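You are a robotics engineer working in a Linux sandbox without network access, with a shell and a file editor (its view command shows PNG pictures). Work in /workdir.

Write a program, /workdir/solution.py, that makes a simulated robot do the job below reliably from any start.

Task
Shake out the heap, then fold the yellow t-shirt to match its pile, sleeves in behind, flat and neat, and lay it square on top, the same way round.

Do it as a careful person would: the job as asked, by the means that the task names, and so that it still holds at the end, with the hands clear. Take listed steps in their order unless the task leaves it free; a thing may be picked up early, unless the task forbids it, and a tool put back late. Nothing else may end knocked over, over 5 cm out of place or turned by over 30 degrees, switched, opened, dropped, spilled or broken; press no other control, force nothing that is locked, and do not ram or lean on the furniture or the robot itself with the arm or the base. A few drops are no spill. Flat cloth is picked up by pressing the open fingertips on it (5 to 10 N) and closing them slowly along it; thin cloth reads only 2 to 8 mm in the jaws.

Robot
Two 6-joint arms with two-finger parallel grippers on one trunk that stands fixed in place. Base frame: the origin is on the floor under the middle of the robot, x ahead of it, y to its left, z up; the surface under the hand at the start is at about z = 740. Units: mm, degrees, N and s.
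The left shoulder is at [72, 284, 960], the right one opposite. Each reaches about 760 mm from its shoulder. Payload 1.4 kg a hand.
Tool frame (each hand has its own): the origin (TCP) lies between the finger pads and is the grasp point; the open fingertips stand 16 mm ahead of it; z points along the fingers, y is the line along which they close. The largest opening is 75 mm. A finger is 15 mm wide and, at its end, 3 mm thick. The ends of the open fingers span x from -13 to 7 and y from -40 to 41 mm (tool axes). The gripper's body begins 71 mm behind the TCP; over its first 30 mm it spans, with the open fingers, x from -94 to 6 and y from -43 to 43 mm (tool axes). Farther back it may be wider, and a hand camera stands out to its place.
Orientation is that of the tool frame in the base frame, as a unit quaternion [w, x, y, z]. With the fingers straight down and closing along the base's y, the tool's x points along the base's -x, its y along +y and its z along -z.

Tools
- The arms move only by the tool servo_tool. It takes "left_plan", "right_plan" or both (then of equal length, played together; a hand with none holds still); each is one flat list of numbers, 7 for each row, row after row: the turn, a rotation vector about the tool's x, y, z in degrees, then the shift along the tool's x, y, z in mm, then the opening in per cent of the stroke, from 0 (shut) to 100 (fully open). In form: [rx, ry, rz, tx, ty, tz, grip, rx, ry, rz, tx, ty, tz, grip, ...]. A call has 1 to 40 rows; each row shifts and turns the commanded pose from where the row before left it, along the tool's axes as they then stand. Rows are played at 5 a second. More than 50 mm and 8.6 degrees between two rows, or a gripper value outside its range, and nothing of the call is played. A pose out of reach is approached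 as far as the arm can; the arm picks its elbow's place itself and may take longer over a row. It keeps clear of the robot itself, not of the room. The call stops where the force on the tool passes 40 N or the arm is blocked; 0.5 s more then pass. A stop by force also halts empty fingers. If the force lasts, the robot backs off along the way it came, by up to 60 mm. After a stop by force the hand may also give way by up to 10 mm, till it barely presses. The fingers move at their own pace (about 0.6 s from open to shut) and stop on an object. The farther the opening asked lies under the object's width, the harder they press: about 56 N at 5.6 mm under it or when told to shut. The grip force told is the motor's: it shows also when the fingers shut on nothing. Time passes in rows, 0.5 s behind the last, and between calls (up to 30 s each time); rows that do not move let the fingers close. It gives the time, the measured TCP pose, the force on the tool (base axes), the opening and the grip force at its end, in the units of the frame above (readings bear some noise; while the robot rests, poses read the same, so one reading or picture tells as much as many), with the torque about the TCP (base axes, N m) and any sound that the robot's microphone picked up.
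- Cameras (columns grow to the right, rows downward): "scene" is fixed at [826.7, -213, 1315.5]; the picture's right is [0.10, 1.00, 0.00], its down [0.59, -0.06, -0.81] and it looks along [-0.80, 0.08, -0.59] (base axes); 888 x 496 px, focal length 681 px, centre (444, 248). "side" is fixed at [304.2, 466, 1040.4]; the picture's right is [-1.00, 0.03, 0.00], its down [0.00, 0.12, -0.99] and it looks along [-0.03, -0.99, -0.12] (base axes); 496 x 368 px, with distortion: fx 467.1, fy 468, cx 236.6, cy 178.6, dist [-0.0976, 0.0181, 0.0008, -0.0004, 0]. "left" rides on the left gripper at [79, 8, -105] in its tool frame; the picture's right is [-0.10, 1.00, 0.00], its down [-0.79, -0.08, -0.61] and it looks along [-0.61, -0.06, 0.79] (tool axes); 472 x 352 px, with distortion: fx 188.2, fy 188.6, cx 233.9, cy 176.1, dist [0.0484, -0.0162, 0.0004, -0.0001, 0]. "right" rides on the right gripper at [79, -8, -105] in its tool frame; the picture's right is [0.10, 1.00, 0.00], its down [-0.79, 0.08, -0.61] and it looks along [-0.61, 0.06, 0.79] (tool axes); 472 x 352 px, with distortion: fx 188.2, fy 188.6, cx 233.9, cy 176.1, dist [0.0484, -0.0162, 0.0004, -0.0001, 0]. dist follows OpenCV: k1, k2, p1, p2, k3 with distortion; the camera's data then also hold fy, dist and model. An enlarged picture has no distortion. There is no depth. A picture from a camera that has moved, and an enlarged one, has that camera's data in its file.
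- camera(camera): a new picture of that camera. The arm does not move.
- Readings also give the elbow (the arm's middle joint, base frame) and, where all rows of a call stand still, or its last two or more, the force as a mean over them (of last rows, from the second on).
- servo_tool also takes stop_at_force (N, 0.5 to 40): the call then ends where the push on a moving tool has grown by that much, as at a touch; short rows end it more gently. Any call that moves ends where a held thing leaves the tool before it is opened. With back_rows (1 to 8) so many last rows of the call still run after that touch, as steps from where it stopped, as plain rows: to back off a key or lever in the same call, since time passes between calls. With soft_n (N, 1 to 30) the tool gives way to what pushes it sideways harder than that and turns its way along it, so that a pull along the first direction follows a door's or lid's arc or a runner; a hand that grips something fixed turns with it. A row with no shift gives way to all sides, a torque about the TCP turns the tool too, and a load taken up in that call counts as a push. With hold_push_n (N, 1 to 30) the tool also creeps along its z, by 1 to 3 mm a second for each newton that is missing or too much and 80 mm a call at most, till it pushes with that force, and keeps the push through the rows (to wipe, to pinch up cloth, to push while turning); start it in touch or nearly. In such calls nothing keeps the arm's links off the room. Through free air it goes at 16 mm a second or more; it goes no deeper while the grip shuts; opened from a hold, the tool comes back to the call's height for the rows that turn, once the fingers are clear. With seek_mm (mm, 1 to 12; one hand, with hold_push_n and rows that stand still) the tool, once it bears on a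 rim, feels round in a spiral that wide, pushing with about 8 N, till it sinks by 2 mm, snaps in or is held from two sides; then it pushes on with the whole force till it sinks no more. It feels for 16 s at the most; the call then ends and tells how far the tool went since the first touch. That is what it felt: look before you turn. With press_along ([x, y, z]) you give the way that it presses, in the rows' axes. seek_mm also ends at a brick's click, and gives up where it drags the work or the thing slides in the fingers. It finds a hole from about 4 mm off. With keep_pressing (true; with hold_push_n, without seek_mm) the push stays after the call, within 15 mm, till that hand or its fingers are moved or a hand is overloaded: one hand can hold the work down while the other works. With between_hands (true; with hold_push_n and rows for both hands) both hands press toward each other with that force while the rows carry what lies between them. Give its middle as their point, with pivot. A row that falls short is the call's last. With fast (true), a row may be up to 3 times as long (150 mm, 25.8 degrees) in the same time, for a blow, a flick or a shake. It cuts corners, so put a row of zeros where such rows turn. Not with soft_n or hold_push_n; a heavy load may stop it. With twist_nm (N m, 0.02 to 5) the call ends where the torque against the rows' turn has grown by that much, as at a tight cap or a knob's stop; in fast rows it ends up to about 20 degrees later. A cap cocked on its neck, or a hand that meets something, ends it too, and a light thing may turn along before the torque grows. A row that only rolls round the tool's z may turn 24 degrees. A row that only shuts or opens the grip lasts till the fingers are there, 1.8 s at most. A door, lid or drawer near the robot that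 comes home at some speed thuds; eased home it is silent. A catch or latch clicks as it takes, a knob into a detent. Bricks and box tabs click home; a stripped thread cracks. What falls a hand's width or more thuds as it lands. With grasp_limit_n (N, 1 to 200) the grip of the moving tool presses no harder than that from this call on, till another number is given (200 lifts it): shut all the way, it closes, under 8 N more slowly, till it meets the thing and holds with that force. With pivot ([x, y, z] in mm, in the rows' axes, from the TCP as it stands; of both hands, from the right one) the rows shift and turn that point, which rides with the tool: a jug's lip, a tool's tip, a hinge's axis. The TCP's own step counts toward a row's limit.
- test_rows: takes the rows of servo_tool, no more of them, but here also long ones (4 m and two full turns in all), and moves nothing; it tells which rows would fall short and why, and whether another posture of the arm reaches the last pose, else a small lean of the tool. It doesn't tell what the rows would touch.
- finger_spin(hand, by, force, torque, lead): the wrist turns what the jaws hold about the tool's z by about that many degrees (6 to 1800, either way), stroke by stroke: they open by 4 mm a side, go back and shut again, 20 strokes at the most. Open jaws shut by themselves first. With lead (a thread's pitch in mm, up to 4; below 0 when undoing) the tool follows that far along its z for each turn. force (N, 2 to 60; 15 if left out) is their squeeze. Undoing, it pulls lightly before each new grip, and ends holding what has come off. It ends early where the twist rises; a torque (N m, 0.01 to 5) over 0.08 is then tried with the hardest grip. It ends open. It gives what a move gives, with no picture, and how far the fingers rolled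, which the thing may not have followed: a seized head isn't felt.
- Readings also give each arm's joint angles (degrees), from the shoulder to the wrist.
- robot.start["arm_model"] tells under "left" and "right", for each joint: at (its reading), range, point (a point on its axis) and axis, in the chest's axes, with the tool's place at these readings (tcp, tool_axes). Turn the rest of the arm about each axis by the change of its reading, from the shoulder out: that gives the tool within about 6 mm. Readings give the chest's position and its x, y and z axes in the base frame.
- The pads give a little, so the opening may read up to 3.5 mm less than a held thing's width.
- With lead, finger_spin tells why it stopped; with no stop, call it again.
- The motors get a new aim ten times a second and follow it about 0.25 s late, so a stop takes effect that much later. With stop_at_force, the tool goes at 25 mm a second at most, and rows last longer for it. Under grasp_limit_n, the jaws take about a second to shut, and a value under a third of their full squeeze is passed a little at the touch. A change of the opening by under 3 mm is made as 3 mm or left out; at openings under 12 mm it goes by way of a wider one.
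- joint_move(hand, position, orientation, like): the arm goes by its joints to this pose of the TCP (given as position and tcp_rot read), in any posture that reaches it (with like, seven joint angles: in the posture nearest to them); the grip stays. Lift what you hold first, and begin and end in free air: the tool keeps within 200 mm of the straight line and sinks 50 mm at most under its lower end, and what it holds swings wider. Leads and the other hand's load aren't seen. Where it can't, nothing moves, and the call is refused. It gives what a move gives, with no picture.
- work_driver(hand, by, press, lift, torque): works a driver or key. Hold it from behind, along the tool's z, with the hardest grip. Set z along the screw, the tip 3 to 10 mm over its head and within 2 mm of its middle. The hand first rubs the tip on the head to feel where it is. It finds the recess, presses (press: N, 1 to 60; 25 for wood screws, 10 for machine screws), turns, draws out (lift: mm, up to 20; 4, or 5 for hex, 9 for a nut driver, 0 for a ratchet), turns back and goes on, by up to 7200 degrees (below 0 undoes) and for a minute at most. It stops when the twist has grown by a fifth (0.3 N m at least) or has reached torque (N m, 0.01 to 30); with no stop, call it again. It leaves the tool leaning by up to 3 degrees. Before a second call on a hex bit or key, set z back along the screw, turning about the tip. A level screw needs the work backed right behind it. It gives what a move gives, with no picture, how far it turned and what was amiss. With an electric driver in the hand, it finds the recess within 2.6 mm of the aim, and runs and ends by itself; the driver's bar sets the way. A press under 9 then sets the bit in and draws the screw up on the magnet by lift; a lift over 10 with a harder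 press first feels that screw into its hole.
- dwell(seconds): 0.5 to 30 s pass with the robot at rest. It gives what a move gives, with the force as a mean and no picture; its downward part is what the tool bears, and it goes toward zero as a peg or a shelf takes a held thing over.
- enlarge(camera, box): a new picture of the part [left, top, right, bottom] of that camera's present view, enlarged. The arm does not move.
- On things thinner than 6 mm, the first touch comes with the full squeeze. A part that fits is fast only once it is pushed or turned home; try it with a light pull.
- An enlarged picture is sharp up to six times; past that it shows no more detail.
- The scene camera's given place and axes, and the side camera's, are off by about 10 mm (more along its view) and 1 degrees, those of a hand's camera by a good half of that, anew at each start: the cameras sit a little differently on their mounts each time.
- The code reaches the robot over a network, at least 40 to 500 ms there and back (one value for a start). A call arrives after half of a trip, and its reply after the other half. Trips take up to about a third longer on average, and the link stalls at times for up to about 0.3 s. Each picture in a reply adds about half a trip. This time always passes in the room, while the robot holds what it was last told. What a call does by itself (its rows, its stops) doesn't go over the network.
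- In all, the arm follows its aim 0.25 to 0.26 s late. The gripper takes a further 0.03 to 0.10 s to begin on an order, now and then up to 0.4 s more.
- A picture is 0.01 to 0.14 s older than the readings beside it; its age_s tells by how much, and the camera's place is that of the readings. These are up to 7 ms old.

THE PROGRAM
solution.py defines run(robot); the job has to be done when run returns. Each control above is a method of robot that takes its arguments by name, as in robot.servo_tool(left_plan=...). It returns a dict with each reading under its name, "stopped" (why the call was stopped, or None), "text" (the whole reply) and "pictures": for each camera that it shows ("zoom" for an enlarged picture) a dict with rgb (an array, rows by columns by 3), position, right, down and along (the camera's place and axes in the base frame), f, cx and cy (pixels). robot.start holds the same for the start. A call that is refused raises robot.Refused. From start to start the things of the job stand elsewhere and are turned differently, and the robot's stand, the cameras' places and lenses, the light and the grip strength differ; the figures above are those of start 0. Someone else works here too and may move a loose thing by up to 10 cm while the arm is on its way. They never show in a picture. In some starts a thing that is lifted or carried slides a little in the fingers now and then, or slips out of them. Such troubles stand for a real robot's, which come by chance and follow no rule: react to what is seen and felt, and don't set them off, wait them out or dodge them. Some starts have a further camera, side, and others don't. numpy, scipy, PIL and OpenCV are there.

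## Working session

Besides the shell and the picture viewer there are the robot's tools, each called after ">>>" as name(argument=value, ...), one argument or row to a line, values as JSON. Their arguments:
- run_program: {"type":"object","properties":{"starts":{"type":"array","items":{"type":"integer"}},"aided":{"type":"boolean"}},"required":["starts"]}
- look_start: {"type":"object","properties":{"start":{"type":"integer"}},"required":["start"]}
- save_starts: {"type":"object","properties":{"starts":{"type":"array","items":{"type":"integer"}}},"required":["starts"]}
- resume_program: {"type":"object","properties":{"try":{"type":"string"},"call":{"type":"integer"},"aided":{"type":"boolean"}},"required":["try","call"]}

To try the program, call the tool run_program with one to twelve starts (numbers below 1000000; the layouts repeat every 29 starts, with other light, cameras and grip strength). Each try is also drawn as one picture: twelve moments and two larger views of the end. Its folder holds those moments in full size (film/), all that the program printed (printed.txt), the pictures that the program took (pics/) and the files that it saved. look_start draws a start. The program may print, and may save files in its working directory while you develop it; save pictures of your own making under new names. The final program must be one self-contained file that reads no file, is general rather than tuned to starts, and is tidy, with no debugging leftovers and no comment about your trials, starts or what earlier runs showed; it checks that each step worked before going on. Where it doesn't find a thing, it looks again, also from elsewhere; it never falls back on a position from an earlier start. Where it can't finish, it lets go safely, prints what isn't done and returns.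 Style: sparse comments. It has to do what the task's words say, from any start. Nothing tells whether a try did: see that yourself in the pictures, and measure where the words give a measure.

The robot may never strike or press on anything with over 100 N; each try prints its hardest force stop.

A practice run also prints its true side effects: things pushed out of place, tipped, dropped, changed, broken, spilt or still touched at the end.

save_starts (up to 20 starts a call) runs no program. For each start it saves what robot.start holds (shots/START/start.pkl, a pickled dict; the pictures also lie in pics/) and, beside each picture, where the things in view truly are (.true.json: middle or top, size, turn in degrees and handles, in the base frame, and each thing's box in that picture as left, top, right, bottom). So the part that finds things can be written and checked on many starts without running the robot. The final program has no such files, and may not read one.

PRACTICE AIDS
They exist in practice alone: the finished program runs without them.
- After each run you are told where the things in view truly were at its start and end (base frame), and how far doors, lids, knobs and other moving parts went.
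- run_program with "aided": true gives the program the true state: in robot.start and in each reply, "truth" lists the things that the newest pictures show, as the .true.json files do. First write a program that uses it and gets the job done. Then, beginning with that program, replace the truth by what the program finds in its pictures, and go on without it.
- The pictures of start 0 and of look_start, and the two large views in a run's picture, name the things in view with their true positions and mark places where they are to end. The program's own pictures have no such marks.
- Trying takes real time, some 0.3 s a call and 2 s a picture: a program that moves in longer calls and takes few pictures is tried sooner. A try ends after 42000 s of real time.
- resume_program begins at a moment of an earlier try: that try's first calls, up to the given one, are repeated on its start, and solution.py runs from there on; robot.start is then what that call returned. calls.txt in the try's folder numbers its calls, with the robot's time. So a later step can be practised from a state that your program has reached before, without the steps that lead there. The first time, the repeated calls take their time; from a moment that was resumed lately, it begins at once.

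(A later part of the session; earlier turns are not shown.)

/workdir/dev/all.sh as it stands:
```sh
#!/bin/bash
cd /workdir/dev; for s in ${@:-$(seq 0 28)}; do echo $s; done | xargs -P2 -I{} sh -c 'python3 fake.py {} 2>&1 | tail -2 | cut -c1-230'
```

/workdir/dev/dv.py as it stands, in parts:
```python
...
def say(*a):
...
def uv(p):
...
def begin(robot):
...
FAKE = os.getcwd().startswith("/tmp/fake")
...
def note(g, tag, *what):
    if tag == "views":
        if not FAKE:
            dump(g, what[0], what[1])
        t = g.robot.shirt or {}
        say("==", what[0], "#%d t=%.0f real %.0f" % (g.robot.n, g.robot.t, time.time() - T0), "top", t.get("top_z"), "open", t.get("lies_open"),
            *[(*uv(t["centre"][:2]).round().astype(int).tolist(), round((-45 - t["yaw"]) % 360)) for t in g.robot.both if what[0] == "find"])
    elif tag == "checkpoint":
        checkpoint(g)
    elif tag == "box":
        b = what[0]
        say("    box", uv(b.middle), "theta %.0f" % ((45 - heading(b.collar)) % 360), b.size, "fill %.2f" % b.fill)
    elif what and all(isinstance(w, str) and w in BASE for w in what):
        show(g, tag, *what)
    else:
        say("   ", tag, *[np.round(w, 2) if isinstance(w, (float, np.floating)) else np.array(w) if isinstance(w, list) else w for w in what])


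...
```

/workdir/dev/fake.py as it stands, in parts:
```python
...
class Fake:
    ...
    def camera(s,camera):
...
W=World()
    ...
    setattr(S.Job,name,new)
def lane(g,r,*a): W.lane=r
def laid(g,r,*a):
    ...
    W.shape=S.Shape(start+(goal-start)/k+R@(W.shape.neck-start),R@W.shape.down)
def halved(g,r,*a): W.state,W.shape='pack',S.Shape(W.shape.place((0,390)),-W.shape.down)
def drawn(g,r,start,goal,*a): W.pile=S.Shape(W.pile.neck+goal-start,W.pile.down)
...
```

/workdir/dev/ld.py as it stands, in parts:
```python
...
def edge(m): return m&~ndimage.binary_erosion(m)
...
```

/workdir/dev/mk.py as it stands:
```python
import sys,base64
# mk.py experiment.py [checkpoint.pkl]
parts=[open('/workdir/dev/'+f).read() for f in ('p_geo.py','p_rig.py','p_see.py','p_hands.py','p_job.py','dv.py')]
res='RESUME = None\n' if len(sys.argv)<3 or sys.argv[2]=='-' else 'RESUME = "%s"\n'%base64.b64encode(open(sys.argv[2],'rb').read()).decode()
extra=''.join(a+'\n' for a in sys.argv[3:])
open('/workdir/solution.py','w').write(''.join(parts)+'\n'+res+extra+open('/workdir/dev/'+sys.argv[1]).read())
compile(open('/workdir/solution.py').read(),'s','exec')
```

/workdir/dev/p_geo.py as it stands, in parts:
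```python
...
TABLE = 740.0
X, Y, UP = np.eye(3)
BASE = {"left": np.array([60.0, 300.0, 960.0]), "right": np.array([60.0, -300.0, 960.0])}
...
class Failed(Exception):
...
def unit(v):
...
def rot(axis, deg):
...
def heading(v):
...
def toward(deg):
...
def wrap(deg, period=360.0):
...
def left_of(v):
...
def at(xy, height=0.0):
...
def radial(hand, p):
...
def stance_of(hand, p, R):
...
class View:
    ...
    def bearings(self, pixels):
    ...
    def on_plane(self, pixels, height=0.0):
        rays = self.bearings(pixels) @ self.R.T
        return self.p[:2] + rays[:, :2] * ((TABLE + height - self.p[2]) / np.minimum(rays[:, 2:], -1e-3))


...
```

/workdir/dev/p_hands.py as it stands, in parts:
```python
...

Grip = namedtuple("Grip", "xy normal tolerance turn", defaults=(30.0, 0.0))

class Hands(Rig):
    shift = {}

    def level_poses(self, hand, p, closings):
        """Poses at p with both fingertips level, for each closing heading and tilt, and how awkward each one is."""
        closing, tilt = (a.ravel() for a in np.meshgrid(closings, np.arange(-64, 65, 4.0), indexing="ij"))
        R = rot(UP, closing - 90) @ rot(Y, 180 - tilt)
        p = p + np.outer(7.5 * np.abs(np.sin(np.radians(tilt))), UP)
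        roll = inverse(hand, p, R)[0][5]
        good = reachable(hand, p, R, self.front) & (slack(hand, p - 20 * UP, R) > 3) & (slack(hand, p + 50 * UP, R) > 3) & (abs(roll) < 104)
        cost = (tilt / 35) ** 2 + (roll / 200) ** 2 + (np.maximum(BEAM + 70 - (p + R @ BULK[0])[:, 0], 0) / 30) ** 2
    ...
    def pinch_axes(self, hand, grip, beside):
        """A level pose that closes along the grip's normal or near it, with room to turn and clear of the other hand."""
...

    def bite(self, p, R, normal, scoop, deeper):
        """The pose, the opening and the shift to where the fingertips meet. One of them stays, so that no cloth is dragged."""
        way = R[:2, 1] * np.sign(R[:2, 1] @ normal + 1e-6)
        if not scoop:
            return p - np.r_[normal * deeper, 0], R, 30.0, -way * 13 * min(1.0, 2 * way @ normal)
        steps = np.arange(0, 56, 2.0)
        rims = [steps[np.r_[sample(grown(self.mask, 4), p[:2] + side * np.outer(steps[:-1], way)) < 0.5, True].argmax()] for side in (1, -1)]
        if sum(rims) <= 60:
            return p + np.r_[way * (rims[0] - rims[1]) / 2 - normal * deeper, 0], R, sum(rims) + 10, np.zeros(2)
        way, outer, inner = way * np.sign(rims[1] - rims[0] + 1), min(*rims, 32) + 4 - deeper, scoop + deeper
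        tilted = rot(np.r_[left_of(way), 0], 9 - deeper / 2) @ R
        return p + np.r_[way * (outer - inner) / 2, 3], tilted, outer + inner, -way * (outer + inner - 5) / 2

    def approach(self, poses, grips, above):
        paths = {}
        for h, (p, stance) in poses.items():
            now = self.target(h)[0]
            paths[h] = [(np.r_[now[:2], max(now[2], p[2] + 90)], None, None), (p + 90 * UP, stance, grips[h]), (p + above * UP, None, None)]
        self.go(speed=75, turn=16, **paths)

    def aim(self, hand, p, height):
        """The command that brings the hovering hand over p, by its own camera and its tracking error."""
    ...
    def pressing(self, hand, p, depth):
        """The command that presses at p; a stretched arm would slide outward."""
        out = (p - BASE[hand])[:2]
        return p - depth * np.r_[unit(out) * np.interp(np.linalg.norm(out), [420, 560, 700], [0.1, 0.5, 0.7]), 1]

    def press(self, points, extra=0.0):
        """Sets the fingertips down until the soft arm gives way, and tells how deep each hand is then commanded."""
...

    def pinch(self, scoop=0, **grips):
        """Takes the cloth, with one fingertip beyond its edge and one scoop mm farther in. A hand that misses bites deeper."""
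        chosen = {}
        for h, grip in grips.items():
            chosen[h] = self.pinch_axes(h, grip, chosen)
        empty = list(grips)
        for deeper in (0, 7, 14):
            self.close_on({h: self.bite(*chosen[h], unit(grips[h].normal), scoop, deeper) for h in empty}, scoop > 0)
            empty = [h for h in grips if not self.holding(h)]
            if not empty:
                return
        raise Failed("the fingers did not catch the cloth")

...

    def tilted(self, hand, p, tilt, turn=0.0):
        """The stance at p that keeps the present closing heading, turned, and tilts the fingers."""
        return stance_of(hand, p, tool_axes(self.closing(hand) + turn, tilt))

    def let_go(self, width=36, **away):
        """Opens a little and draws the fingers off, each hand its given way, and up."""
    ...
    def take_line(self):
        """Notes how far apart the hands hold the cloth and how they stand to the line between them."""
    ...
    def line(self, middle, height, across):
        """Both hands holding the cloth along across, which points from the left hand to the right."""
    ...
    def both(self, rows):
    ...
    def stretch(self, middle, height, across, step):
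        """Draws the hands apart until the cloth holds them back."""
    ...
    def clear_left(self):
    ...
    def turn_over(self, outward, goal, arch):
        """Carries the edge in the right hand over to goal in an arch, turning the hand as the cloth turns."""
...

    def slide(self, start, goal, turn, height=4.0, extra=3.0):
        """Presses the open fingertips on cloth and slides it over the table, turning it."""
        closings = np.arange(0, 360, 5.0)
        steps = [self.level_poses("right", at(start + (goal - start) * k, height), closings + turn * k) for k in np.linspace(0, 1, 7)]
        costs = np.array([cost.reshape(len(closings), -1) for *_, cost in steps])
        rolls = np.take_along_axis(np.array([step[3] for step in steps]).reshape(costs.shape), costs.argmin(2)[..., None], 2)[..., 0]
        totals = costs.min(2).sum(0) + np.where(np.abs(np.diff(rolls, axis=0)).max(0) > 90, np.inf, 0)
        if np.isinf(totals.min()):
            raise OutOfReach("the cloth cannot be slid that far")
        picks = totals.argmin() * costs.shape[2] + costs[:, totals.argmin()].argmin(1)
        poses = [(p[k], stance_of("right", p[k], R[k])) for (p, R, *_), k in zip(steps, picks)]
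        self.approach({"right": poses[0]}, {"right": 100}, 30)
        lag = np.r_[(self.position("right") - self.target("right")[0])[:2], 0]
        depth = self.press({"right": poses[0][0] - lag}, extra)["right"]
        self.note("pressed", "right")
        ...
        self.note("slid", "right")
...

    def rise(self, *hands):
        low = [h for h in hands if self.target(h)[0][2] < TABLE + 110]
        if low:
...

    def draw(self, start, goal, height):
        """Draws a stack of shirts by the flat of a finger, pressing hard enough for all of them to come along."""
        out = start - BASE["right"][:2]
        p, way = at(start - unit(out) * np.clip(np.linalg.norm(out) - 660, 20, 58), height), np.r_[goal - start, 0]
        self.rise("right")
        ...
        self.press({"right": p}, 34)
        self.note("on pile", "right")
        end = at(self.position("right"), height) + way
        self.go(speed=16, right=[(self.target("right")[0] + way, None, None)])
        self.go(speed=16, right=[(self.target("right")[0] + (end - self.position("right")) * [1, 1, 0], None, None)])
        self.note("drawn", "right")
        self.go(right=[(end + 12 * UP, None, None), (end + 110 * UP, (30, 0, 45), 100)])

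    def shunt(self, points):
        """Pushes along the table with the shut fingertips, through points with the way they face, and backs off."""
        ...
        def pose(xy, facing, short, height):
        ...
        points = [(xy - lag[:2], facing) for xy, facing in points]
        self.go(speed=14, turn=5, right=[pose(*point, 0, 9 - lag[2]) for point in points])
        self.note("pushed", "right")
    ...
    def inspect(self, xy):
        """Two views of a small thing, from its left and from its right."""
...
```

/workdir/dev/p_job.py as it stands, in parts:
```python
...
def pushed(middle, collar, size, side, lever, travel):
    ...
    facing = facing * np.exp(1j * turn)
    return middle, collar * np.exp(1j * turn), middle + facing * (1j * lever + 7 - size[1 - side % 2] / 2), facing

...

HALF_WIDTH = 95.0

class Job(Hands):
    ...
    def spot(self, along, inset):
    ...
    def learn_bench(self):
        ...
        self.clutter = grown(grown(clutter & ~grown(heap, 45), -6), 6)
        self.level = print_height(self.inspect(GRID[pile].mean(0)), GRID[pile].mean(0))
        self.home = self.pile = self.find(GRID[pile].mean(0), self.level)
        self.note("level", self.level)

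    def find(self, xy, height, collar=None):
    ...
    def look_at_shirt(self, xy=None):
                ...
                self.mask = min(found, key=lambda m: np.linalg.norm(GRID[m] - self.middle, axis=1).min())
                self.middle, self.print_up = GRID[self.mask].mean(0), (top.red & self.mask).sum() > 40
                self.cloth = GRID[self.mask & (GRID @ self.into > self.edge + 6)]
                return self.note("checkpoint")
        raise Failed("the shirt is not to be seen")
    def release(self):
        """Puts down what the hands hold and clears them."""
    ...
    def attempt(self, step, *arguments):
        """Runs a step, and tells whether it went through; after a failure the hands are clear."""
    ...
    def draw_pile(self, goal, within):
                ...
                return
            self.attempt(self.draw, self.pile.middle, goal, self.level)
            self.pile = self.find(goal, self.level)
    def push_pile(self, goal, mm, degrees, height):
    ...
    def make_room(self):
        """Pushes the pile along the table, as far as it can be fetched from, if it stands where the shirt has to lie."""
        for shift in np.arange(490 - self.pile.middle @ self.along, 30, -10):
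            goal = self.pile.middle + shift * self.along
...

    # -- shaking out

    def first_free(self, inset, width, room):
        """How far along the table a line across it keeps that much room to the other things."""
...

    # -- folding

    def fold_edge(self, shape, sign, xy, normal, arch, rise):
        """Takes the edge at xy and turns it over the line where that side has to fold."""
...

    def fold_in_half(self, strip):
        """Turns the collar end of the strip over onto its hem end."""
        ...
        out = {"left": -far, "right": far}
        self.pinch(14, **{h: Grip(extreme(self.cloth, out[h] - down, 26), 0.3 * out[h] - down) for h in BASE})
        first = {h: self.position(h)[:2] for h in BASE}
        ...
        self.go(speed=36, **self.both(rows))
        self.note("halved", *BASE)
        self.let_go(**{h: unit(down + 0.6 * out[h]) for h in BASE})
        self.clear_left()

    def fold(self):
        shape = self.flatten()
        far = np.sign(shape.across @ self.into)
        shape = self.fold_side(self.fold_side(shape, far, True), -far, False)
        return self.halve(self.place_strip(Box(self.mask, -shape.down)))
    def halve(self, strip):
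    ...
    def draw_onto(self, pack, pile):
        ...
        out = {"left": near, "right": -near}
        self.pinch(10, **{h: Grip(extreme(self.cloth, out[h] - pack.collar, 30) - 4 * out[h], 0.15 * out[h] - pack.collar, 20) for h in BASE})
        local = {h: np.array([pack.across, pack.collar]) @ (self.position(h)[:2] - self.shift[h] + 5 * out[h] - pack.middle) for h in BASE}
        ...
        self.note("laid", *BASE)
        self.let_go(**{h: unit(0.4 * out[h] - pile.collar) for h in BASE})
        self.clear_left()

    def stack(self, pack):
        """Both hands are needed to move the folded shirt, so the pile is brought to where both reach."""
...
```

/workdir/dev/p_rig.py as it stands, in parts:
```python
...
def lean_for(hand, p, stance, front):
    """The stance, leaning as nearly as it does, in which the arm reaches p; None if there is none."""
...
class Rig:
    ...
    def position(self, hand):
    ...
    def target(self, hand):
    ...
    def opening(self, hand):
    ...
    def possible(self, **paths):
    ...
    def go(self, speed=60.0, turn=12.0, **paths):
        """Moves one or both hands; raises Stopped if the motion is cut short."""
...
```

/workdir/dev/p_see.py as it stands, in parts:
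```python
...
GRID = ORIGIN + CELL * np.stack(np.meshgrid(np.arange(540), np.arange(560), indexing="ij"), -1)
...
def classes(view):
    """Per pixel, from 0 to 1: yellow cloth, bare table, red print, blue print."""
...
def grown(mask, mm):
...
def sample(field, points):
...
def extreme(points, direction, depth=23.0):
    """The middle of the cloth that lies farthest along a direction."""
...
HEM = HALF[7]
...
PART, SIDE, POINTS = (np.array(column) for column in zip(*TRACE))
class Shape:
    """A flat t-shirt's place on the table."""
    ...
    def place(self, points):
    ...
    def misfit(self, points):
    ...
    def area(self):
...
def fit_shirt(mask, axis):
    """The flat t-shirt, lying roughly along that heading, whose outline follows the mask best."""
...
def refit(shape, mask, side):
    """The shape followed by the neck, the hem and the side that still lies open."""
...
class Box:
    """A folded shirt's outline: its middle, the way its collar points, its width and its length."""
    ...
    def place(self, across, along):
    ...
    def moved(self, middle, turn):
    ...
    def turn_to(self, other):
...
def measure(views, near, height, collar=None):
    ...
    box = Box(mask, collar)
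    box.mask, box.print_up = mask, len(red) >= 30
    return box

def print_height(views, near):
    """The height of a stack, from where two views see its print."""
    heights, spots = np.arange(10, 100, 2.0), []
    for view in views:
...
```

```bash
cd /workdir/dev; mkdir -p old/c9; cp p_*.py old/c9/; python3 - <<'E'
import re
def sub(f,a,b,n=1):
    s=open(f).read()
    assert s.count(a)>=1,(f,a)
    open(f,'w').write(s.replace(a,b) if n==0 else s.replace(a,b,n))
def cut(f,a,b,new):
    s=open(f).read(); i=s.index(a); j=s.index(b,i) if b else len(s)
    open(f,'w').write(s[:i]+new+s[j:])
open('ed.py','w').write('''def sub(f,a,b):
    s=open(f).read()
    assert s.count(a)==1,(f,a,s.count(a))
    open(f,'w').write(s.replace(a,b))
def cut(f,a,b,new):
    s=open(f).read(); i=s.index(a); j=s.index(b,i) if b else len(s)
    open(f,'w').write(s[:i]+new+s[j:])
G,R,S,H,J='p_geo.py','p_rig.py','p_see.py','p_hands.py','p_job.py'
''')
E
python3 - <<'E'
from ed import *
cut(S,'\n\ndef print_height',None,'')
sub(S,'''    box.mask, box.print_up = mask, len(red) >= 30''','''    box.mask, box.red = mask, red''')
sub(H,'''"xy normal tolerance turn", defaults=(30.0, 0.0))''','''"xy normal scoop tolerance turn", defaults=(0, 30.0, 0.0))''')
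cut(H,'    def bite(','    def approach','''    def bite(self, p, R, normal, scoop, deeper):
        """How to close on the cloth. The inner fingertip stays and pins it; in a scoop the outer one starts on the table beyond its edge."""
        way = R[:2, 1] * np.sign(R[:2, 1] @ normal + 1e-6)
        if not scoop:
            return Bite(p - np.r_[normal * deeper, 0], R, 30.0, -way * 13 * min(1.0, 2 * way @ normal), False)
        steps = np.arange(0, 56, 2.0)
        rims = [steps[np.r_[sample(grown(self.mask, 4), p[:2] + side * np.outer(steps[:-1], way)) < 0.5, True].argmax()] for side in (1, -1)]
        if sum(rims) <= 60:
            return Bite(p + np.r_[way * (rims[0] - rims[1]) / 2 - normal * deeper, 0], R, sum(rims) + 10, np.zeros(2), True)
        way, outer, inner = way * np.sign(rims[1] - rims[0] + 1), min(*rims, 32) + 4 - deeper, scoop + deeper
        tilted = rot(np.r_[left_of(way), 0], 8 - deeper / 2) @ R
        return Bite(p + np.r_[way * (outer - inner) / 2, 3], tilted, outer + inner, -way * (outer + inner - 5) / 2, True)

''')
sub(H,'''defaults=(0, 30.0, 0.0))
''','''defaults=(0, 30.0, 0.0))
Bite = namedtuple("Bite", "p R opening shift scoop")
''')
cut(H,'    def pinch(self','    def tilted','''    def pinch(self, **grips):
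        """Takes the cloth at its edge; a hand that misses bites deeper, and at last with both fingertips on it."""
        chosen = {}
        for h, grip in grips.items():
            chosen[h] = self.pinch_axes(h, grip, chosen)
        empty = list(grips)
        for deeper in (0, 7, 12):
            self.close_on({h: self.bite(*chosen[h], unit(grips[h].normal), grips[h].scoop * (deeper < 10), deeper) for h in empty})
            empty = [h for h in grips if self.opening(h) < 1.5]
            if not empty:
                return
        raise Failed("the fingers did not catch the cloth")

    def close_on(self, bites):
        width = {h: b.opening / 0.75 for h, b in bites.items()}
        meet = {h: np.r_[b.shift, 0] for h, b in bites.items()}
        self.approach({h: (b.p, stance_of(h, b.p, b.R)) for h, b in bites.items()}, width, 34)
        points = {h: self.aim(h, b.p, 8 if b.scoop else 3) for h, b in bites.items()}
        depth = self.press(points, 3)
        self.note("pressed", *points)
        lead = {h: b.scoop * abs(left_of((b.p - BASE[h])[:2]) @ unit(b.shift) / 600) ** 2 for h, b in bites.items()}
        steps = ((0.35, 0.6, 0), (0.7, 1, 2), (1, 0.8, 0), (1, 0.3, 3))
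        self.go(**{h: [(self.pressing(h, p + meet[h] * (k + ahead * lead[h]), depth[h] + sink), None, width[h] * max(0, 1 - 1.2 * k))
                       for k, ahead, sink in steps] for h, p in points.items()})
        self.note("closed", *points)
        self.go(**{h: [(p + meet[h] + 12 * UP, None, 0)] for h, p in points.items()})
        self.note("pinched", *points)

    def holding(self, *hands):
        return all(self.opening(h) > 0.6 for h in hands)

''')
sub(H,'''        return p - depth * np.r_[unit(out) * np.interp(np.linalg.norm(out), [420, 560, 700], [0.1, 0.5, 0.7]), 1]''',
'''        return p - np.r_[unit(out) * min(19, depth * np.interp(np.linalg.norm(out), [420, 560, 700], [0.1, 0.5, 0.62])), depth]''')
sub(H,'''        totals = costs.min(2).sum(0) + np.where''','''        totals = costs.min(2).sum(0) + (wrap(closings - closing, 180) / 15) ** 2 + np.where''')
sub(H,'''def slide(self, start, goal, turn, height=4.0, extra=3.0):''','''def slide(self, start, goal, closing, turn, height=4.0, extra=3.0):''')
sub(H,'''np.clip(np.linalg.norm(out) - 660, 20, 58), height)''','''np.clip(np.linalg.norm(out) - 705, 5, 50), height)''')
sub(H,'''        end = at(self.position("right"), height) + way
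''','''        end = self.position("right") + way + 6 * UP
''')
sub(H,'''(end + 110 * UP, (30, 0, 45), 100)])
''','''(end + 110 * UP, (30, 0, 45), 100)])
        self.level = end[2] - TABLE
''')
sub(H,'''def draw(self, start, goal, height):
        """Draws a stack of shirts by the flat of a finger, pressing hard enough for all of them to come along."""''','''def draw(self, start, goal):
        """Draws the pile by the flat of a finger, pressing hard enough for all its shirts to come along, and feels its height."""''')
sub(H,'''5, 50), height), np.r_''','''5, 50), self.level), np.r_''')
sub(H,'''    shift = {}
''','''    shift, level = {}, 40.0
''')
sub(H,'''pose(*point, 0, 9 - lag[2])''','''pose(*point, 0, 5 - lag[2])''')
sub(H,'''    def rise(self''','''    def twist(self, xy, turn):
        """Turns a heap round with the fingers stuck into it."""
        height, grip, lift = VARIANT
        self.rise("right")
        self.go(right=[(at(xy, 150), (0, 0, turn / 2), 100)])
        self.go(speed=35, right=[(at(xy, height), None, None)])
        self.go(right=[(None, None, grip, 3), (at(xy, height + lift), None, None)])
        self.note("in heap", "right")
        self.go(speed=35, right=[(None, (0, 0, -turn / 2), None), (at(xy, height), None, None), (None, None, max(grip, 70), 2), (at(xy, 160), None, None)])

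    def rise(self''')

sub(J,'''(1j * lever + 7 - size[1 - side % 2] / 2)''','''(1j * lever - 8 - size[1 - side % 2] / 2)''')
sub(J,'''        self.level = print_height(self.inspect(GRID[pile].mean(0)), GRID[pile].mean(0))
''','')
sub(J,'''        self.note("level", self.level)
''','')
sub(J,'''                self.middle, self.print_up = GRID[self.mask].mean(0), (top.red & self.mask).sum() > 40
''','''                self.middle, self.print_up = GRID[self.mask].mean(0), (top.red & self.mask).sum() > 40
                self.views = views
''')
sub(J,'''self.attempt(self.draw, self.pile.middle, goal, self.level)''','''self.attempt(self.draw, self.pile.middle, goal)''')
cut(J,'''        for shift in np.arange(490''','    # -- shaking out','''        for shift in np.arange(350 - (GRID[self.pile.mask] @ self.along).min(), 35, -10):
            goal = self.pile.middle + shift * self.along
            if np.linalg.norm(goal - BASE["right"][:2]) < 730 and sample(self.margin, goal[None])[0] > 72:
                return self.push_pile(self.pile.moved(goal, 0), 26, 40, self.level)

''')
cut(J,'    def lane(','    # -- folding','''    def lane(self, along, inset, angle, length):
        """Where the middle of the held edge starts and ends: between the pile and the other things, and within reach."""
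        limit = (GRID[self.pile.mask] @ self.along).min() + 15
        first = max(self.first_free(inset - 150, 380, 45), min(along, int(limit - length - 25)))
        for along, nearer in itertools.product(range(first, 120, 15), (0, 15, 30, 60)):
            across, end = toward(heading(self.into) - angle), self.spot(along, inset - nearer)
            start = end + left_of(across) * np.clip(limit - along, length + 25, length + 65)
            rows = [self.line(start, length + 50, across), self.line(end, 5, across), self.line(end - 20 * across, 70, across)]
            if all(lean_for("left", *row["left"][:2], self.front) is not None for row in rows) and self.possible(**self.both(rows)):
                return start, end
        raise Failed("there is no room to lay the shirt out")

    def shake_and_lay(self, along, inset, angle, step):
        """Lifts what both hands hold, stretches and shakes it, and draws it out over the table, away from the pile."""
        across, length = toward(heading(self.into) - angle), HEM[1]
        self.take_line()
        now = {h: self.target(h)[0] for h in BASE}
        over = self.spot(230, min(inset + 20, 600 - self.edge))
        shift = np.r_[(over - (now["left"] + now["right"])[:2] / 2) * 0.3, 140]
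        path = lambda *points: self.both([self.line(xy, height, across) for xy, height in points])
        self.go(speed=55, **self.both([{h: (now[h] + shift, None, None) for h in BASE}, self.line(over, length + 40, across)]))
        self.stretch(over, length + 40, across, step)
        self.note("hung", *BASE)
        if not self.holding(*BASE):
            raise Failed("the shirt slipped out of the fingers")
        self.go(speed=140, turn=20, **path(*[(over, length + lift) for lift in (120, 25, 120, 25, 50)]))
        length = np.interp(self.apart, [300, 400], [length, length - 70])
        start, end = self.lane(along, inset, angle, length)
        way = unit(end - start)
        self.note("lane", uv(start), uv(end), self.apart)
        self.go(speed=25, **path((start, length + 50)))
        self.go(speed=42, **path((start + way * 12, length - 50), (end - way * length * 0.6, length * 0.42), (end - way * 50, 28), (end, 6)))
        self.note("laid", *BASE)
        self.let_go(left=-across * 0.5, right=way * 0.5)
        self.clear_left()
        self.middle = end - way * length / 2

    def turn_heap(self):
        """Turns the heap till its print faces away from the pile, so that the shirt will come down on its face."""
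        for _ in range(3):
            red = np.vstack([v.on_plane(np.argwhere((classes(v)[..., 2] > 0.5) & v.clear)[:, ::-1], 25) for v in self.views]) - self.middle
            red = red[np.linalg.norm(red, axis=1) < 120]
            turn = wrap(heading(-self.along) - heading(np.median(red, axis=0))) if len(red) > 15 else 180
            self.note("heap", len(red), turn)
            if abs(turn) < 25:
                return
            self.twist(self.middle, turn)
            self.look_at_shirt()

    def open_heap(self, slant):
        self.turn_heap()
        way = unit(self.into - slant * self.along)
        left, right = extreme(self.cloth, -way), extreme(self.cloth, way)
        self.pinch(left=Grip(left, toward(radial("left", left) + 90), 0, 25), right=Grip(right, way, 0, 45, -40))
        self.shake_and_lay(-70, np.clip(530 - self.edge, 125, 180), 3, 50)

    def lay_by_end(self, down):
        """Takes the two corners at the end that down points to and lays the shirt again."""
        far = left_of(down) * np.sign(left_of(down) @ self.into)
        end = self.cloth[self.cloth @ down > (self.cloth @ down).max() - 130]
        self.pinch(left=Grip(extreme(end, down - far, 36), down), right=Grip(extreme(end, down + far, 26), down + far, 11, 60, -20 * np.sign(down @ self.along)))
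        self.shake_and_lay(-95, 190, 14, 20)

    def lay_again(self, shape, tries):
        try:
            if self.mask.sum() < 0.38 * shape.area().sum():
                self.open_heap((1, -1, 0)[tries % 3])
            else:
                self.lay_by_end(shape.down if shape.misfit(POINTS[:, 1] > 230) < 9 else self.along)
        except OutOfReach:
            way = 70 * unit(self.spot(150, 100) - self.middle)
            self.slide(self.middle, self.middle + way, heading(way) + 90, 0)

    def flatten(self):
        """Lays the shirt out until it lies flat on its face."""
        for tries in range(5):
            self.look_at_shirt()
            shape = fit_shirt(self.mask, heading(self.along))
            sleeves = min(self.half_width(shape, sign, 60, 170) for sign in (1, -1))
            self.note("fit", shape.misfit(PART != "sleeve"), sleeves, shape.misfit(POINTS[:, 1] > 230), self.mask.sum() / shape.area().sum(), self.print_up, uv(shape.neck), uv(shape.down * 100))
            if shape.misfit(PART != "sleeve") < 7 and sleeves > 165 and self.mask.sum() > 0.88 * shape.area().sum():
                if self.print_up:
                    raise Failed("face up")
                return shape
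            self.attempt(self.lay_again, shape, tries)
        raise Failed("the shirt could not be laid out flat")

''')
cut(J,'    def fold_edge','    def fold_in_half','''    def half_width(self, shape, sign, top, bottom):
        """How far the cloth reaches out on one side, between two levels below the neck."""
        across, down = (shape.local(GRID[self.mask]) * [sign, 1]).T
        return np.percentile([across[abs(down - level) < 5].max(initial=0) for level in range(top, bottom, 10)], 70)

    def fold_edge(self, shape, sign, xy, normal, line, arch, rise):
        """Takes the edge at xy and turns it over a line that far from the shirt's middle."""
        self.note("edge", uv(xy), shape.local(xy), line)
        self.pinch(right=Grip(xy, normal, 11, 35))
        across, down = shape.local(self.position("right")[:2] - self.shift["right"]) * [sign, 1]
        self.note("held at", across, down)
        self.turn_over(sign * shape.across, shape.place((sign * (2 * line - across), down - rise)) + self.shift["right"], arch)

    def drag(self, shape, way, turn, lead):
        """Slides the shirt by a point ahead of its middle and so far to one side that it also turns; gives its new place."""
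        self.note("drag", uv(way), turn)
        before, length = self.middle, np.linalg.norm(way)
        per_mm = np.degrees(length / (135 ** 2 + lead ** 2))
        lever = np.clip(turn / per_mm, -90, 90) * abs(unit(way) @ shape.across)
        start = before + unit(way) * lead - left_of(unit(way)) * lever
        spin = rot(UP, lever * per_mm)[:2, :2]
        self.attempt(self.slide, start, before + way + spin @ (start - before), heading(shape.down), lever * per_mm)
        self.look_at_shirt(before + way)
        return Shape(self.middle + spin @ (shape.neck - before), spin @ shape.down)

    def bring_to_front(self, shape, side):
        """Draws the shirt to the table's front edge, where both hands reach it; side is the one that still lies open."""
        limit = (GRID[self.pile.mask] @ self.along).min()
        goal = self.spot(max(min(105, limit - 225), self.first_free(20, 200, 30) + HEM[1] / 2), 115)
        for _ in range(2):
            way = goal - shape.place((0, HEM[1] / 2))
            if np.linalg.norm(way) > 30:
                shape = refit(self.drag(shape, way, wrap(heading(-self.along) - heading(shape.down)), 70), self.mask, side)
        return shape

    def fold_side(self, shape, sign, line, first):
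        """Turns one side in: first the corner of the hem, then the sleeve, which takes the rest along."""
        corners = 0
        for _ in range(6):
            outward, local = sign * shape.across, shape.local(GRID[self.mask]) * [sign, 1]
            sleeve, skirt = (local[:, 0] > 135) & (local[:, 1] < 215), (local[:, 0] > 112) & (local[:, 1] > 320)
            overhang = self.edge + 14 - (GRID[self.mask][sleeve | skirt] @ self.into).min(initial=1e4)
            self.note("side", sign, sleeve.sum(), skirt.sum(), overhang, [self.half_width(shape, sign, a, a + 60) for a in (50, 140, 230, 320)], uv(shape.neck), uv(shape.down * 100))
            if overhang > 0:
                shape = refit(self.drag(shape, (overhang + 18) * self.into, 0, 80), self.mask, 0 if first else sign)
                continue
            if skirt.sum() >= 40 and corners < 3:
                corner = extreme(GRID[self.mask][local[:, 1] > 280], outward + 0.8 * shape.down, 28)
                self.attempt(self.fold_edge, shape, sign, corner, unit(outward + 0.25 * shape.down), 84 - 7 * corners, 1.0, 18)
                corners += 1
            elif sleeve.sum() >= 60:
                normal = unit(outward - 0.17 * shape.down)
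                self.attempt(self.fold_edge, shape, sign, extreme(GRID[self.mask][sleeve], normal, 28), normal, line + 7, 0.8, 8)
            else:
                return shape
            self.look_at_shirt()
            shape = refit(shape, self.mask, -sign) if first else shape
        raise Failed("a side of the shirt would not stay folded")

''')
sub(J,'''self.pinch(14, **{h: Grip(extreme(self.cloth, out[h] - down, 26), 0.3 * out[h] - down) for h in BASE})''','''self.pinch(**{h: Grip(extreme(self.cloth, out[h] - down, 26), 0.3 * out[h] - down, 14) for h in BASE})''')
sub(J,'''self.pinch(10, **{h: Grip(extreme(self.cloth, out[h] - pack.collar, 30) - 4 * out[h], 0.15 * out[h] - pack.collar, 20) for h in BASE})''','''self.pinch(**{h: Grip(extreme(self.cloth, out[h] - pack.collar, 30) - 4 * out[h], 0.15 * out[h] - pack.collar, 10, 20) for h in BASE})''')
cut(J,'''        shape = self.fold_side(self.fold_side''','    def halve','''        shape = self.bring_to_front(self.fold_side(shape, -far, WIDTH / 2, True), far)
        shape = self.fold_side(shape, far, np.clip(WIDTH - self.half_width(shape, -far, 60, 200), 80, 98), False)
        self.note("box", Box(self.mask, -shape.down))
        return self.halve(Box(self.mask, -shape.down))

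''')
sub(J,'HALF_WIDTH = 95.0','WIDTH = 178.0')
sub(J,'''        self.note("halved", *BASE)
        self.let_go(**{h: unit(down + 0.6 * out[h]) for h in BASE})
''','''        self.note("halved", *BASE)
        self.note("snap")
        self.let_go(**{h: unit(down + 0.6 * out[h]) for h in BASE})
        self.note("snap")
''')
sub(J,'''        self.let_go(**{h: unit(0.4 * out[h] - pile.collar) for h in BASE})
''','''        self.note("snap")
        self.let_go(**{h: unit(0.4 * out[h] - pile.collar) for h in BASE})
''')
sub(G,'''        rays = self.bearings(pixels) @ self.R.T
''','''        rays = self.bearings(pixels) @ self.R.T if len(pixels) else np.zeros((0, 3))
''')
sub('dv.py','''    elif tag == "checkpoint":''','''    elif tag == "snap":
        if not FAKE:
            g.robot.camera(camera="scene")
    elif tag == "checkpoint":''')
E
cat > e61.py <<'E'

VARIANT = (35, 100, 0)


def run(robot):
    global VARIANT
    g, _ = begin(robot)
    VARIANT = {0: (35, 100, 0), 6: (55, 0, 0), 7: (8, 100, 0), 9: (55, 0, 40), 10: (35, 100, 0), 21: (35, 40, 0)}.get(g.robot.number, VARIANT)
    try:
        g.learn_bench()
        g.make_room()
        g.stack(g.fold())
    except Failed as failure:
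        say("GAVE UP", failure)
        g.release()
    say("END", g.robot.t, "home", uv(g.home.middle), "pile", uv(g.pile.middle), g.home.turn_to(g.pile))
E
python3 mk.py e61.py; cat fake.py
```

```text
# kinematic dry run of solution.py: catches coding errors and unreachable rows
import sys,pickle,os,numpy as np,importlib.util,glob,json
D='/tmp/fake'+sys.argv[1]; os.makedirs(D,exist_ok=True); os.chdir(D)
spec=importlib.util.spec_from_file_location('sol','/workdir/solution.py'); S=importlib.util.module_from_spec(spec); spec.loader.exec_module(S)
from scipy.spatial.transform import Rotation as Rot
class Refused(Exception): pass
class Fake:
    Refused=Refused
    def __init__(s,n):
        s.start=pickle.load(open('/workdir/shots/%d/start.pkl'%n,'rb'))
        th={}
        for f in glob.glob('/workdir/shots/%d/pics/*.true.json'%n):
            for t in json.load(open(f))['things']: th[t['name']+str(t['centre'])]=t
        s.start['truth']=list(th.values())
        s.t=s.start['time']; s.pose={}; s.grip={}
        for h in('left','right'):
            w,x,y,z=s.start[h+'_tcp_rot']; s.pose[h]=(np.array(s.start[h+'_position'],float),Rot.from_quat([x,y,z,w]).as_matrix()); s.grip[h]=100
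        W.setup(n,s.start['truth'])
    def reply(s):
        r=dict(time=s.t,stopped=None,text='',truth=s.start['truth'])
        for h,(p,R) in s.pose.items():
            r[h+'_position']=list(p+[0,0,max(0,W.floor(p+R@S.TCP_TO_TIP)-(p+R@S.TCP_TO_TIP)[2])]); r[h+'_tcp_rot']=list(np.roll(Rot.from_matrix(R).as_quat(),1)); r[h+'_ft_force']=[0,0,max(0,756-p[2])]; r[h+'_opening']=max(3,s.grip[h]*.75)
        if W.limit:
            a,b=[np.array(r[h+'_position'])+s.pose[h][1]@S.TCP_TO_TIP for h in S.BASE]; over=max(0,np.linalg.norm(b-a)-W.limit)/2*S.unit(b-a)
            r['left_position']=list(r['left_position']+over); r['right_position']=list(r['right_position']-over)
        return r
    def servo_tool(s,fast=False,**kw):
        for h in s.pose:
            if h+'_plan' in kw:
                rows=np.array(kw[h+'_plan']).reshape(-1,7); assert len(rows)<=40
                p,R=s.pose[h]
                for r in rows:
                    assert np.linalg.norm(r[:3])<(25.8 if fast else 8.6) and np.linalg.norm(r[3:6])<(150 if fast else 50) and 0<=r[6]<=100,r
                    p=p+R@r[3:6]; R=R@Rot.from_rotvec(np.radians(r[:3])).as_matrix()
                    if S.slack(h,p+R@S.TCP_TO_TIP,R)<-2: print('unreachable',h,p,S.inverse(h,p,R))
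                s.pose[h]=p,R; s.grip[h]=r[6]
        s.t+=len(rows)*.2+.6
        return s.reply()
    def test_rows(s,**kw): return dict(text='every row is in reach')
    def dwell(s,seconds): s.t+=seconds; return s.reply()
    def camera(s,camera):
        pic=dict(s.start['pictures'][camera])
        if camera in s.pose:
            p,R=s.pose[camera]; place,axes=S.nominal_mount(camera); A=R@axes
            pic.update(position=p+R@(place+S.TCP_TO_TIP),right=A[:,0],down=A[:,1],along=A[:,2]); pic['rgb']=W.render(pic,camera)
        return dict(pictures={camera:pic},truth=s.start['truth'])
    def enlarge(s,camera,box):
        r=s.camera(camera); return dict(pictures={'zoom':r['pictures'][camera]})

class World:
    limit=0
    def setup(w,n,truth):
        w.du,w.dv=S.STAND[n]; w.A=n in (0,6,7,9,10,11,14,15,16,18,19,21,22,23,25,26,27)
        t=max([t for t in truth if 'folded' in t['name']] or [pickle.load(open('/workdir/dev/piles.pkl','rb')).get(n) or dict(centre=[*S.T(470,600),770],yaw=-135)],key=lambda t:t['centre'][2])
        w.pile=S.Shape(t['centre'][:2],S.toward(t['yaw']+90))
        w.state='heap'; w.shape=S.Shape(S.T(112+w.du,455+w.dv),(1,0)); w.cut=[230,230]; w.up=False
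    def floor(w,p):
        return 772 if (abs(w.pile.local(p[:2]))<(62,78)).all() else 742
    def render(w,pic,hand):
        v=S.View(pic,hand); h,wd=352,472
        px=np.mgrid[0:h:2,0:wd:2][::-1].reshape(2,-1).T+.5
        P=v.on_plane(px,0); u,vv=(P[:,0]+P[:,1])/2**.5-w.du,(P[:,0]-P[:,1])/2**.5-w.dv
        im=np.tile([170,130,100],(len(P),1)); im[vv>870]=200
        im[(vv>350)&(vv<870)&(u<610)&(u>-450)]=(105,138,123)
        im[(np.hypot(u+190,vv-470)<35)|((u<-170)&(vv>530)&(vv<830))]=(170,130,100)
        Y=(200,190,130)
        def flower(x,y):
            im[np.hypot(x,y)<19]=(210,70,50); im[np.hypot(abs(x)-36,y-10)<13]=(110,105,170)
        x,y=w.shape.local(v.on_plane(px,4)).T
        if w.state=='heap': im[np.hypot(x,y)<85]=Y
        elif w.state=='pack':
            im[(abs(x)<90)&(y>0)&(y<195)]=Y; flower(x,y-80)
        elif w.state in('flat','flop'):
            m=S.sample(w.shape.area(),v.on_plane(px,4))>.5
            m&=(x<w.cut[0])&(-x<w.cut[1])
            if w.state=='flop': m&=y>110
            im[m]=Y
            if w.up: flower(x,y-135)
        for z in (0,20,41):
            x,y=w.pile.local(v.on_plane(px,z)).T; im[(abs(x)<80)&(abs(y)<95)]=Y
        flower(x,15-y)
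        return S.cv2.resize(im.reshape(h//2,wd//2,3).astype(np.uint8),(wd,h))
W=World()
def after(name,f,before=None):
    old=getattr(S.Job,name)
    def new(g,*a,**k):
        if before: before(g,*a)
        r=old(g,*a,**k); f(g,r,*a); return r
    setattr(S.Job,name,new)
def lane(g,r,*a): W.lane=r
def laid(g,r,*a):
    start,end,_=W.lane; way=S.unit(end-start); W.limit=0
    if W.state=='heap': W.state,W.up,W.shape='flop',W.A,S.Shape(end+way*110,-way)
    else: W.state,W.up,W.shape='flat',False,S.Shape(end-way*378,way)
def hold(g,*a): W.limit=420 if W.state=='heap' else 262
def cut(g,r,shape,sign,*a): W.cut[int(sign*shape.across@W.shape.across<0)]=90
def slid(g,r,start,goal,turn,*a):
    k=1.08 if a else 1; R=S.rot(S.UP,turn/k**1.5)[:2,:2]
    W.shape=S.Shape(start+(goal-start)/k+R@(W.shape.neck-start),R@W.shape.down)
def halved(g,r,*a): W.state,W.shape='pack',S.Shape(W.shape.place((0,390)),-W.shape.down)
def drawn(g,r,start,goal,*a): W.pile=S.Shape(W.pile.neck+goal-start,W.pile.down)
def onto(g,r,*a): W.state='gone'
def shunted(g,r,points):
    z,c,_,_=S.pushed(S.as_complex(W.pile.neck),S.as_complex(W.pile.down),(160,190),*W.push); W.pile=S.Shape(S.as_point(z),S.as_point(c))
oldbest=S.best_push
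def best(pile,*a):
    W.push=oldbest(pile,*a); return W.push
S.best_push=best
for n,f in dict(lane=lane,fold_edge=cut,slide=slid,fold_in_half=halved,draw=drawn,draw_onto=onto,shunt=shunted).items(): after(n,f)
after('shake_and_lay',laid,hold)
def _cal(c,v):
    for k in c.values(): k.clear=np.ones((352,472),bool); k.colour=np.log(np.array([109/142,142/127.]))
    for w in v: c[w.hand].correct(w)
    return 0.0
S.calibrate=_cal
f=Fake(int(sys.argv[1])); S.run(f)
L=open('log.txt').read().split('\n')
print('start',sys.argv[1],[l.strip() for l in L if 'FAILED' in l or 'GAVE' in l or 'END' in l], 'pushes',sum(' push ' in l for l in L),'slides',sum('slid ' in l for l in L))
```

```bash
cd /workdir/dev; python3 - <<'E'
from ed import *
F='fake.py'
sub(F,"if w.state=='heap': im[np.hypot(x,y)<85]=Y","if w.state=='heap':\n            im[np.hypot(x,y)<85]=Y\n            if not w.A: im[np.hypot(x+40,y+40)<12]=(210,70,50)")
sub(F,"m&=(x<w.cut[0])&(-x<w.cut[1])","m&=(x<w.cut[0])&(-x<w.cut[1])&(x<140+w.cor[0]*(170-y)+(y<170)*99)&(-x<140+w.cor[1]*(170-y)+(y<170)*99)")
sub(F,"w.cut=[230,230];","w.cut=[230,230]; w.cor=[0,0];")
sub(F,"start,end,_=W.lane","start,end=W.lane")
cut(F,"def cut(","def halved",'''def cut(g,r,shape,sign,xy,*a):
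    k=int(sign*shape.across@W.shape.across<0)
    if shape.local(xy)[1]>250: W.cor[k]=.27
    else: W.cut[k]=90
def twisted(g,r,*a): W.A=False
def slid(g,r,start,goal,closing,turn,*a):
    R=S.rot(S.UP,turn)[:2,:2]
    W.shape=S.Shape(goal+R@(W.shape.neck-start),R@W.shape.down)
''')
sub(F,"dict(lane=lane,","dict(twist=twisted,lane=lane,")
E
./all.sh 0 1 2 3 5 6 7 21; cut -c1-150 /tmp/fake5/log.txt | grep -v "aim\|closed\|pressed\|stretch" | head -70
```

```text
start 1 ['END 301.4 home [484. 621.] pile [481. 616.] 0.22468948364257812'] pushes 4 slides 1
start 0 ['END 306.3999999999999 home [473. 642.] pile [466. 637.] -7.803493499755859'] pushes 3 slides 1
start 2 ['END 290.3999999999999 home [377. 622.] pile [372. 617.] 5.194431304931641'] pushes 3 slides 1
start 3 ['END 304.19999999999993 home [510. 547.] pile [510. 546.] -0.3174285888671875'] pushes 4 slides 1
start 6 ['END 305.5999999999999 home [414. 669.] pile [409. 664.] -2.2052402496337606'] pushes 3 slides 1
start 5 ['END 311.79999999999984 home [456. 605.] pile [451. 610.] -0.5906562805175781'] pushes 4 slides 2
start 7 ['END 305.9999999999999 home [476. 634.] pile [475. 633.] 2.8767623901367188'] pushes 3 slides 1
start 21 ['END 315.39999999999986 home [338. 660.] pile [341. 659.] 0.14616012573242188'] pushes 4 slides 1
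== cal #43 t=39 real 1 top 852.0 open 0.21
== find #47 t=42 real 3 top 852.0 open 0.21
    box [456. 605.] theta 90 [177. 197.] fill 0.99
== shirt #53 t=47 real 3 top 852.0 open 0.21
    fit 17.02 38.58 20.0 0.19 True [128. 480.] [-92.  38.]
    heap 207 6.84
pinched  #59 t=52.8 l uv [100. 500. 758.] err [-0.  0.  0.] F [0. 0. 0.] open 3 st [48.  0.  0.]
pinched  #59 t=52.8 r uv [ 21. 595. 752.] err [-0. -0. -0.] F [0. 0. 0.] open 3 st [  0.   0. -17.]
hung     #67 t=60.8 l uv [ 240.  381. 1163.] err [-1. 26.  0.] F [0. 0. 0.] open 3 st [ 54.  -0. -25.]
hung     #67 t=60.8 r uv [ 217.  808. 1170.] err [  1. -26.  -0.] F [0. 0. 0.] open 3 st [ 81.  -0. -50.]
    lane [313. 598.] [-72. 577.] 429.62
laid     #71 t=67.8 l uv [-60. 367. 746.] err [-0.  5. -0.] F [0. 0. 0.] open 3 st [ 34. -25. -30.]
laid     #71 t=67.8 r uv [-83. 786. 746.] err [ 0. -5.  0.] F [0. 0. 0.] open 3 st [  6.  -0. -74.]
== shirt #80 t=77 real 4 top 852.0 open 0.21
    fit 6.57 198.26 0.92 0.72 False [-181.  569.] [100.   6.]
pinched  #86 t=83.0 l uv [186. 475. 757.] err [ 0.  0. -0.] F [0. 0. 0.] open 3 st [40.  1. -1.]
pinched  #86 t=83.0 r uv [180. 708. 759.] err [-0. -0. -0.] F [0. 0. 0.] open 3 st [ 25. -24.  36.]
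hung     #90 t=87.8 l uv [ 260.  469. 1166.] err [-4. 15. -0.] F [0. 0. 0.] open 3 st [69.  0. 18.]
hung     #90 t=87.8 r uv [ 196.  728. 1170.] err [  4. -15.   0.] F [0. 0. 0.] open 3 st [63.  0. 53.]
    lane [344. 693.] [-97. 582.] 269.04
laid     #94 t=95.4 l uv [-65. 454. 746.] err [-1.  3. -0.] F [0. 0. 3.] open 3 st [ 57. -25. -10.]
laid     #94 t=95.4 r uv [-129.  709.  746.] err [ 1. -3.  0.] F [0. 0. 0.] open 3 st [ 0. -0. 21.]
== shirt #103 t=104 real 5 top 852.0 open 0.21
    fit 0.72 215.17 0.5 0.99 False [269. 672.] [-97. -24.]
    side -1.0 1829 492 39.39 [213. 188. 139. 140.] [269. 672.] [-97. -24.]
    drag [-0. 57.] 0
slid     #107 t=110.2 r uv [ 81. 763. 742.] err [-0. -0. 16.] F [ 0.  0. 17.] open 75.0 st [ 20. -14.  34.]
== shirt #115 t=116 real 5 top 852.0 open 0.21
    side -1.0 1834 460 -18.6 [211. 187. 139. 139.] [269. 730.] [-97. -25.]
    edge [-62. 517.] [-125.  373.] 84
pinched  #121 t=123.0 r uv [-65. 525. 755.] err [-0. -0.  0.] F [0. 0. 0.] open 3 st [  7.  -3. -67.]
    held at 116.86 371.37
folded   #122 t=124.8 r uv [-63. 593. 753.] err [-0. -0.  0.] F [0. 0. 0.] open 3 st [-28.  20. -52.]
== shirt #130 t=131 real 6 top 852.0 open 0.21
    side -1.0 1797 0 -18.6 [211. 188. 118.  94.] [269. 730.] [-97. -25.]
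    edge [220. 501.] [-210.  104.] 96.0
pinched  #135 t=137.0 r uv [215. 507. 755.] err [-0. -0.  0.] F [0. 0. 0.] open 3 st [ 1. -8. -7.]
    held at 201.42 105.77
folded   #136 t=139.8 r uv [171. 714. 753.] err [-0. -0.  0.] F [0. 0. 0.] open 3 st [ 17.  30. -58.]
== shirt #144 t=147 real 6 top 852.0 open 0.21
    side -1.0 0 0 -9534.19 [89. 89. 89. 88.] [269. 730.] [-97. -25.]
    drag [  23. -115.] 14.12
slid     #148 t=152.6 r uv [140. 529. 742.] err [ 0. -0. 13.] F [ 0.  0. 11.] open 75.0 st [ 0. -0. 49.]
== shirt #156 t=159 real 7 top 852.0 open 0.21
    side 1.0 1863 504 -213.1 [208. 188. 141. 141.] [290. 566.] [-100.   -0.]
    edge [-83. 694.] [128. 374.] 84
pinched  #161 t=164.6 r uv [-83. 687. 755.] err [-0. -0.  0.] F [0. 0. 0.] open 3 st [ -7.   3. -65.]
    held at 119.93 371.66
folded   #162 t=166.4 r uv [-65. 616. 753.] err [-0. -0.  0.] F [0. 0. 0.] open 3 st [ 39. -10. -91.]
== shirt #170 t=174 real 7 top 852.0 open 0.21
    side 1.0 1815 0 -234.93 [208. 188. 122.  96.] [290. 566.] [-100.   -0.]
    edge [185. 776.] [210. 105.] 96.9
pinched  #175 t=179.4 r uv [174. 767. 760.] err [-0. -0. -0.] F [0. 0. 0.] open 3 st [ 37.  33. -30.]
    held at 201.93 103.15
folded   #176 t=182.4 r uv [182. 557. 753.] err [-0. -0.  0.] F [0. 0. 0.] open 3 st [ 29. -29. -62.]
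== shirt #184 t=190 real 7 top 852.0 open 0.21
    side 1.0 0 0 -9534.19 [90. 90. 92. 91.] [290. 566.] [-100.   -0.]
    box [ 92. 567.] theta 0 [178. 382.] fill 0.99
pinched  #190 t=195.6 l uv [253. 491. 760.] err [ 0.  0. -0.] F [0. 0. 0.] open 3 st [ 44.   5. -17.]
pinched  #190 t=195.6 r uv [253. 631. 760.] err [ 0. -0. -0.] F [0. 0. 0.] open 3 st [ 26.  38. -54.]
halved   #191 t=199.6 l uv [-70. 479. 762.] err [ 0.  0. -0.] F [0. 0. 0.] open 3 st [ 73. -25. -30.]
halved   #191 t=199.6 r uv [-91. 632. 758.] err [-0. -0. -0.] F [0. 0. 0.] open 3 st [   0.    0. -100.]
== shirt #200 t=209 real 8 top 852.0 open 0.21
== find #204 t=212 real 8 top 852.0 open 0.21
    box [ -5. 564.] theta 180 [171. 185.] fill 1.00
== find #208 t=215 real 8 top 852.0 open 0.21
    box [456. 605.] theta 89 [176. 196.] fill 0.99
on pile  #210 t=218.8 r uv [429. 589. 770.] err [ 0. -0. 48.] F [ 0.  0. 24.] open 3 st [58.  0. 90.]
drawn    #212 t=222.6 r uv [253. 542. 740.] err [-0. -0. 18.] F [ 0.  0. 24.] open 3 st [58.  0. 90.]
== find #217 t=228 real 9 top 852.0 open 0.21
```

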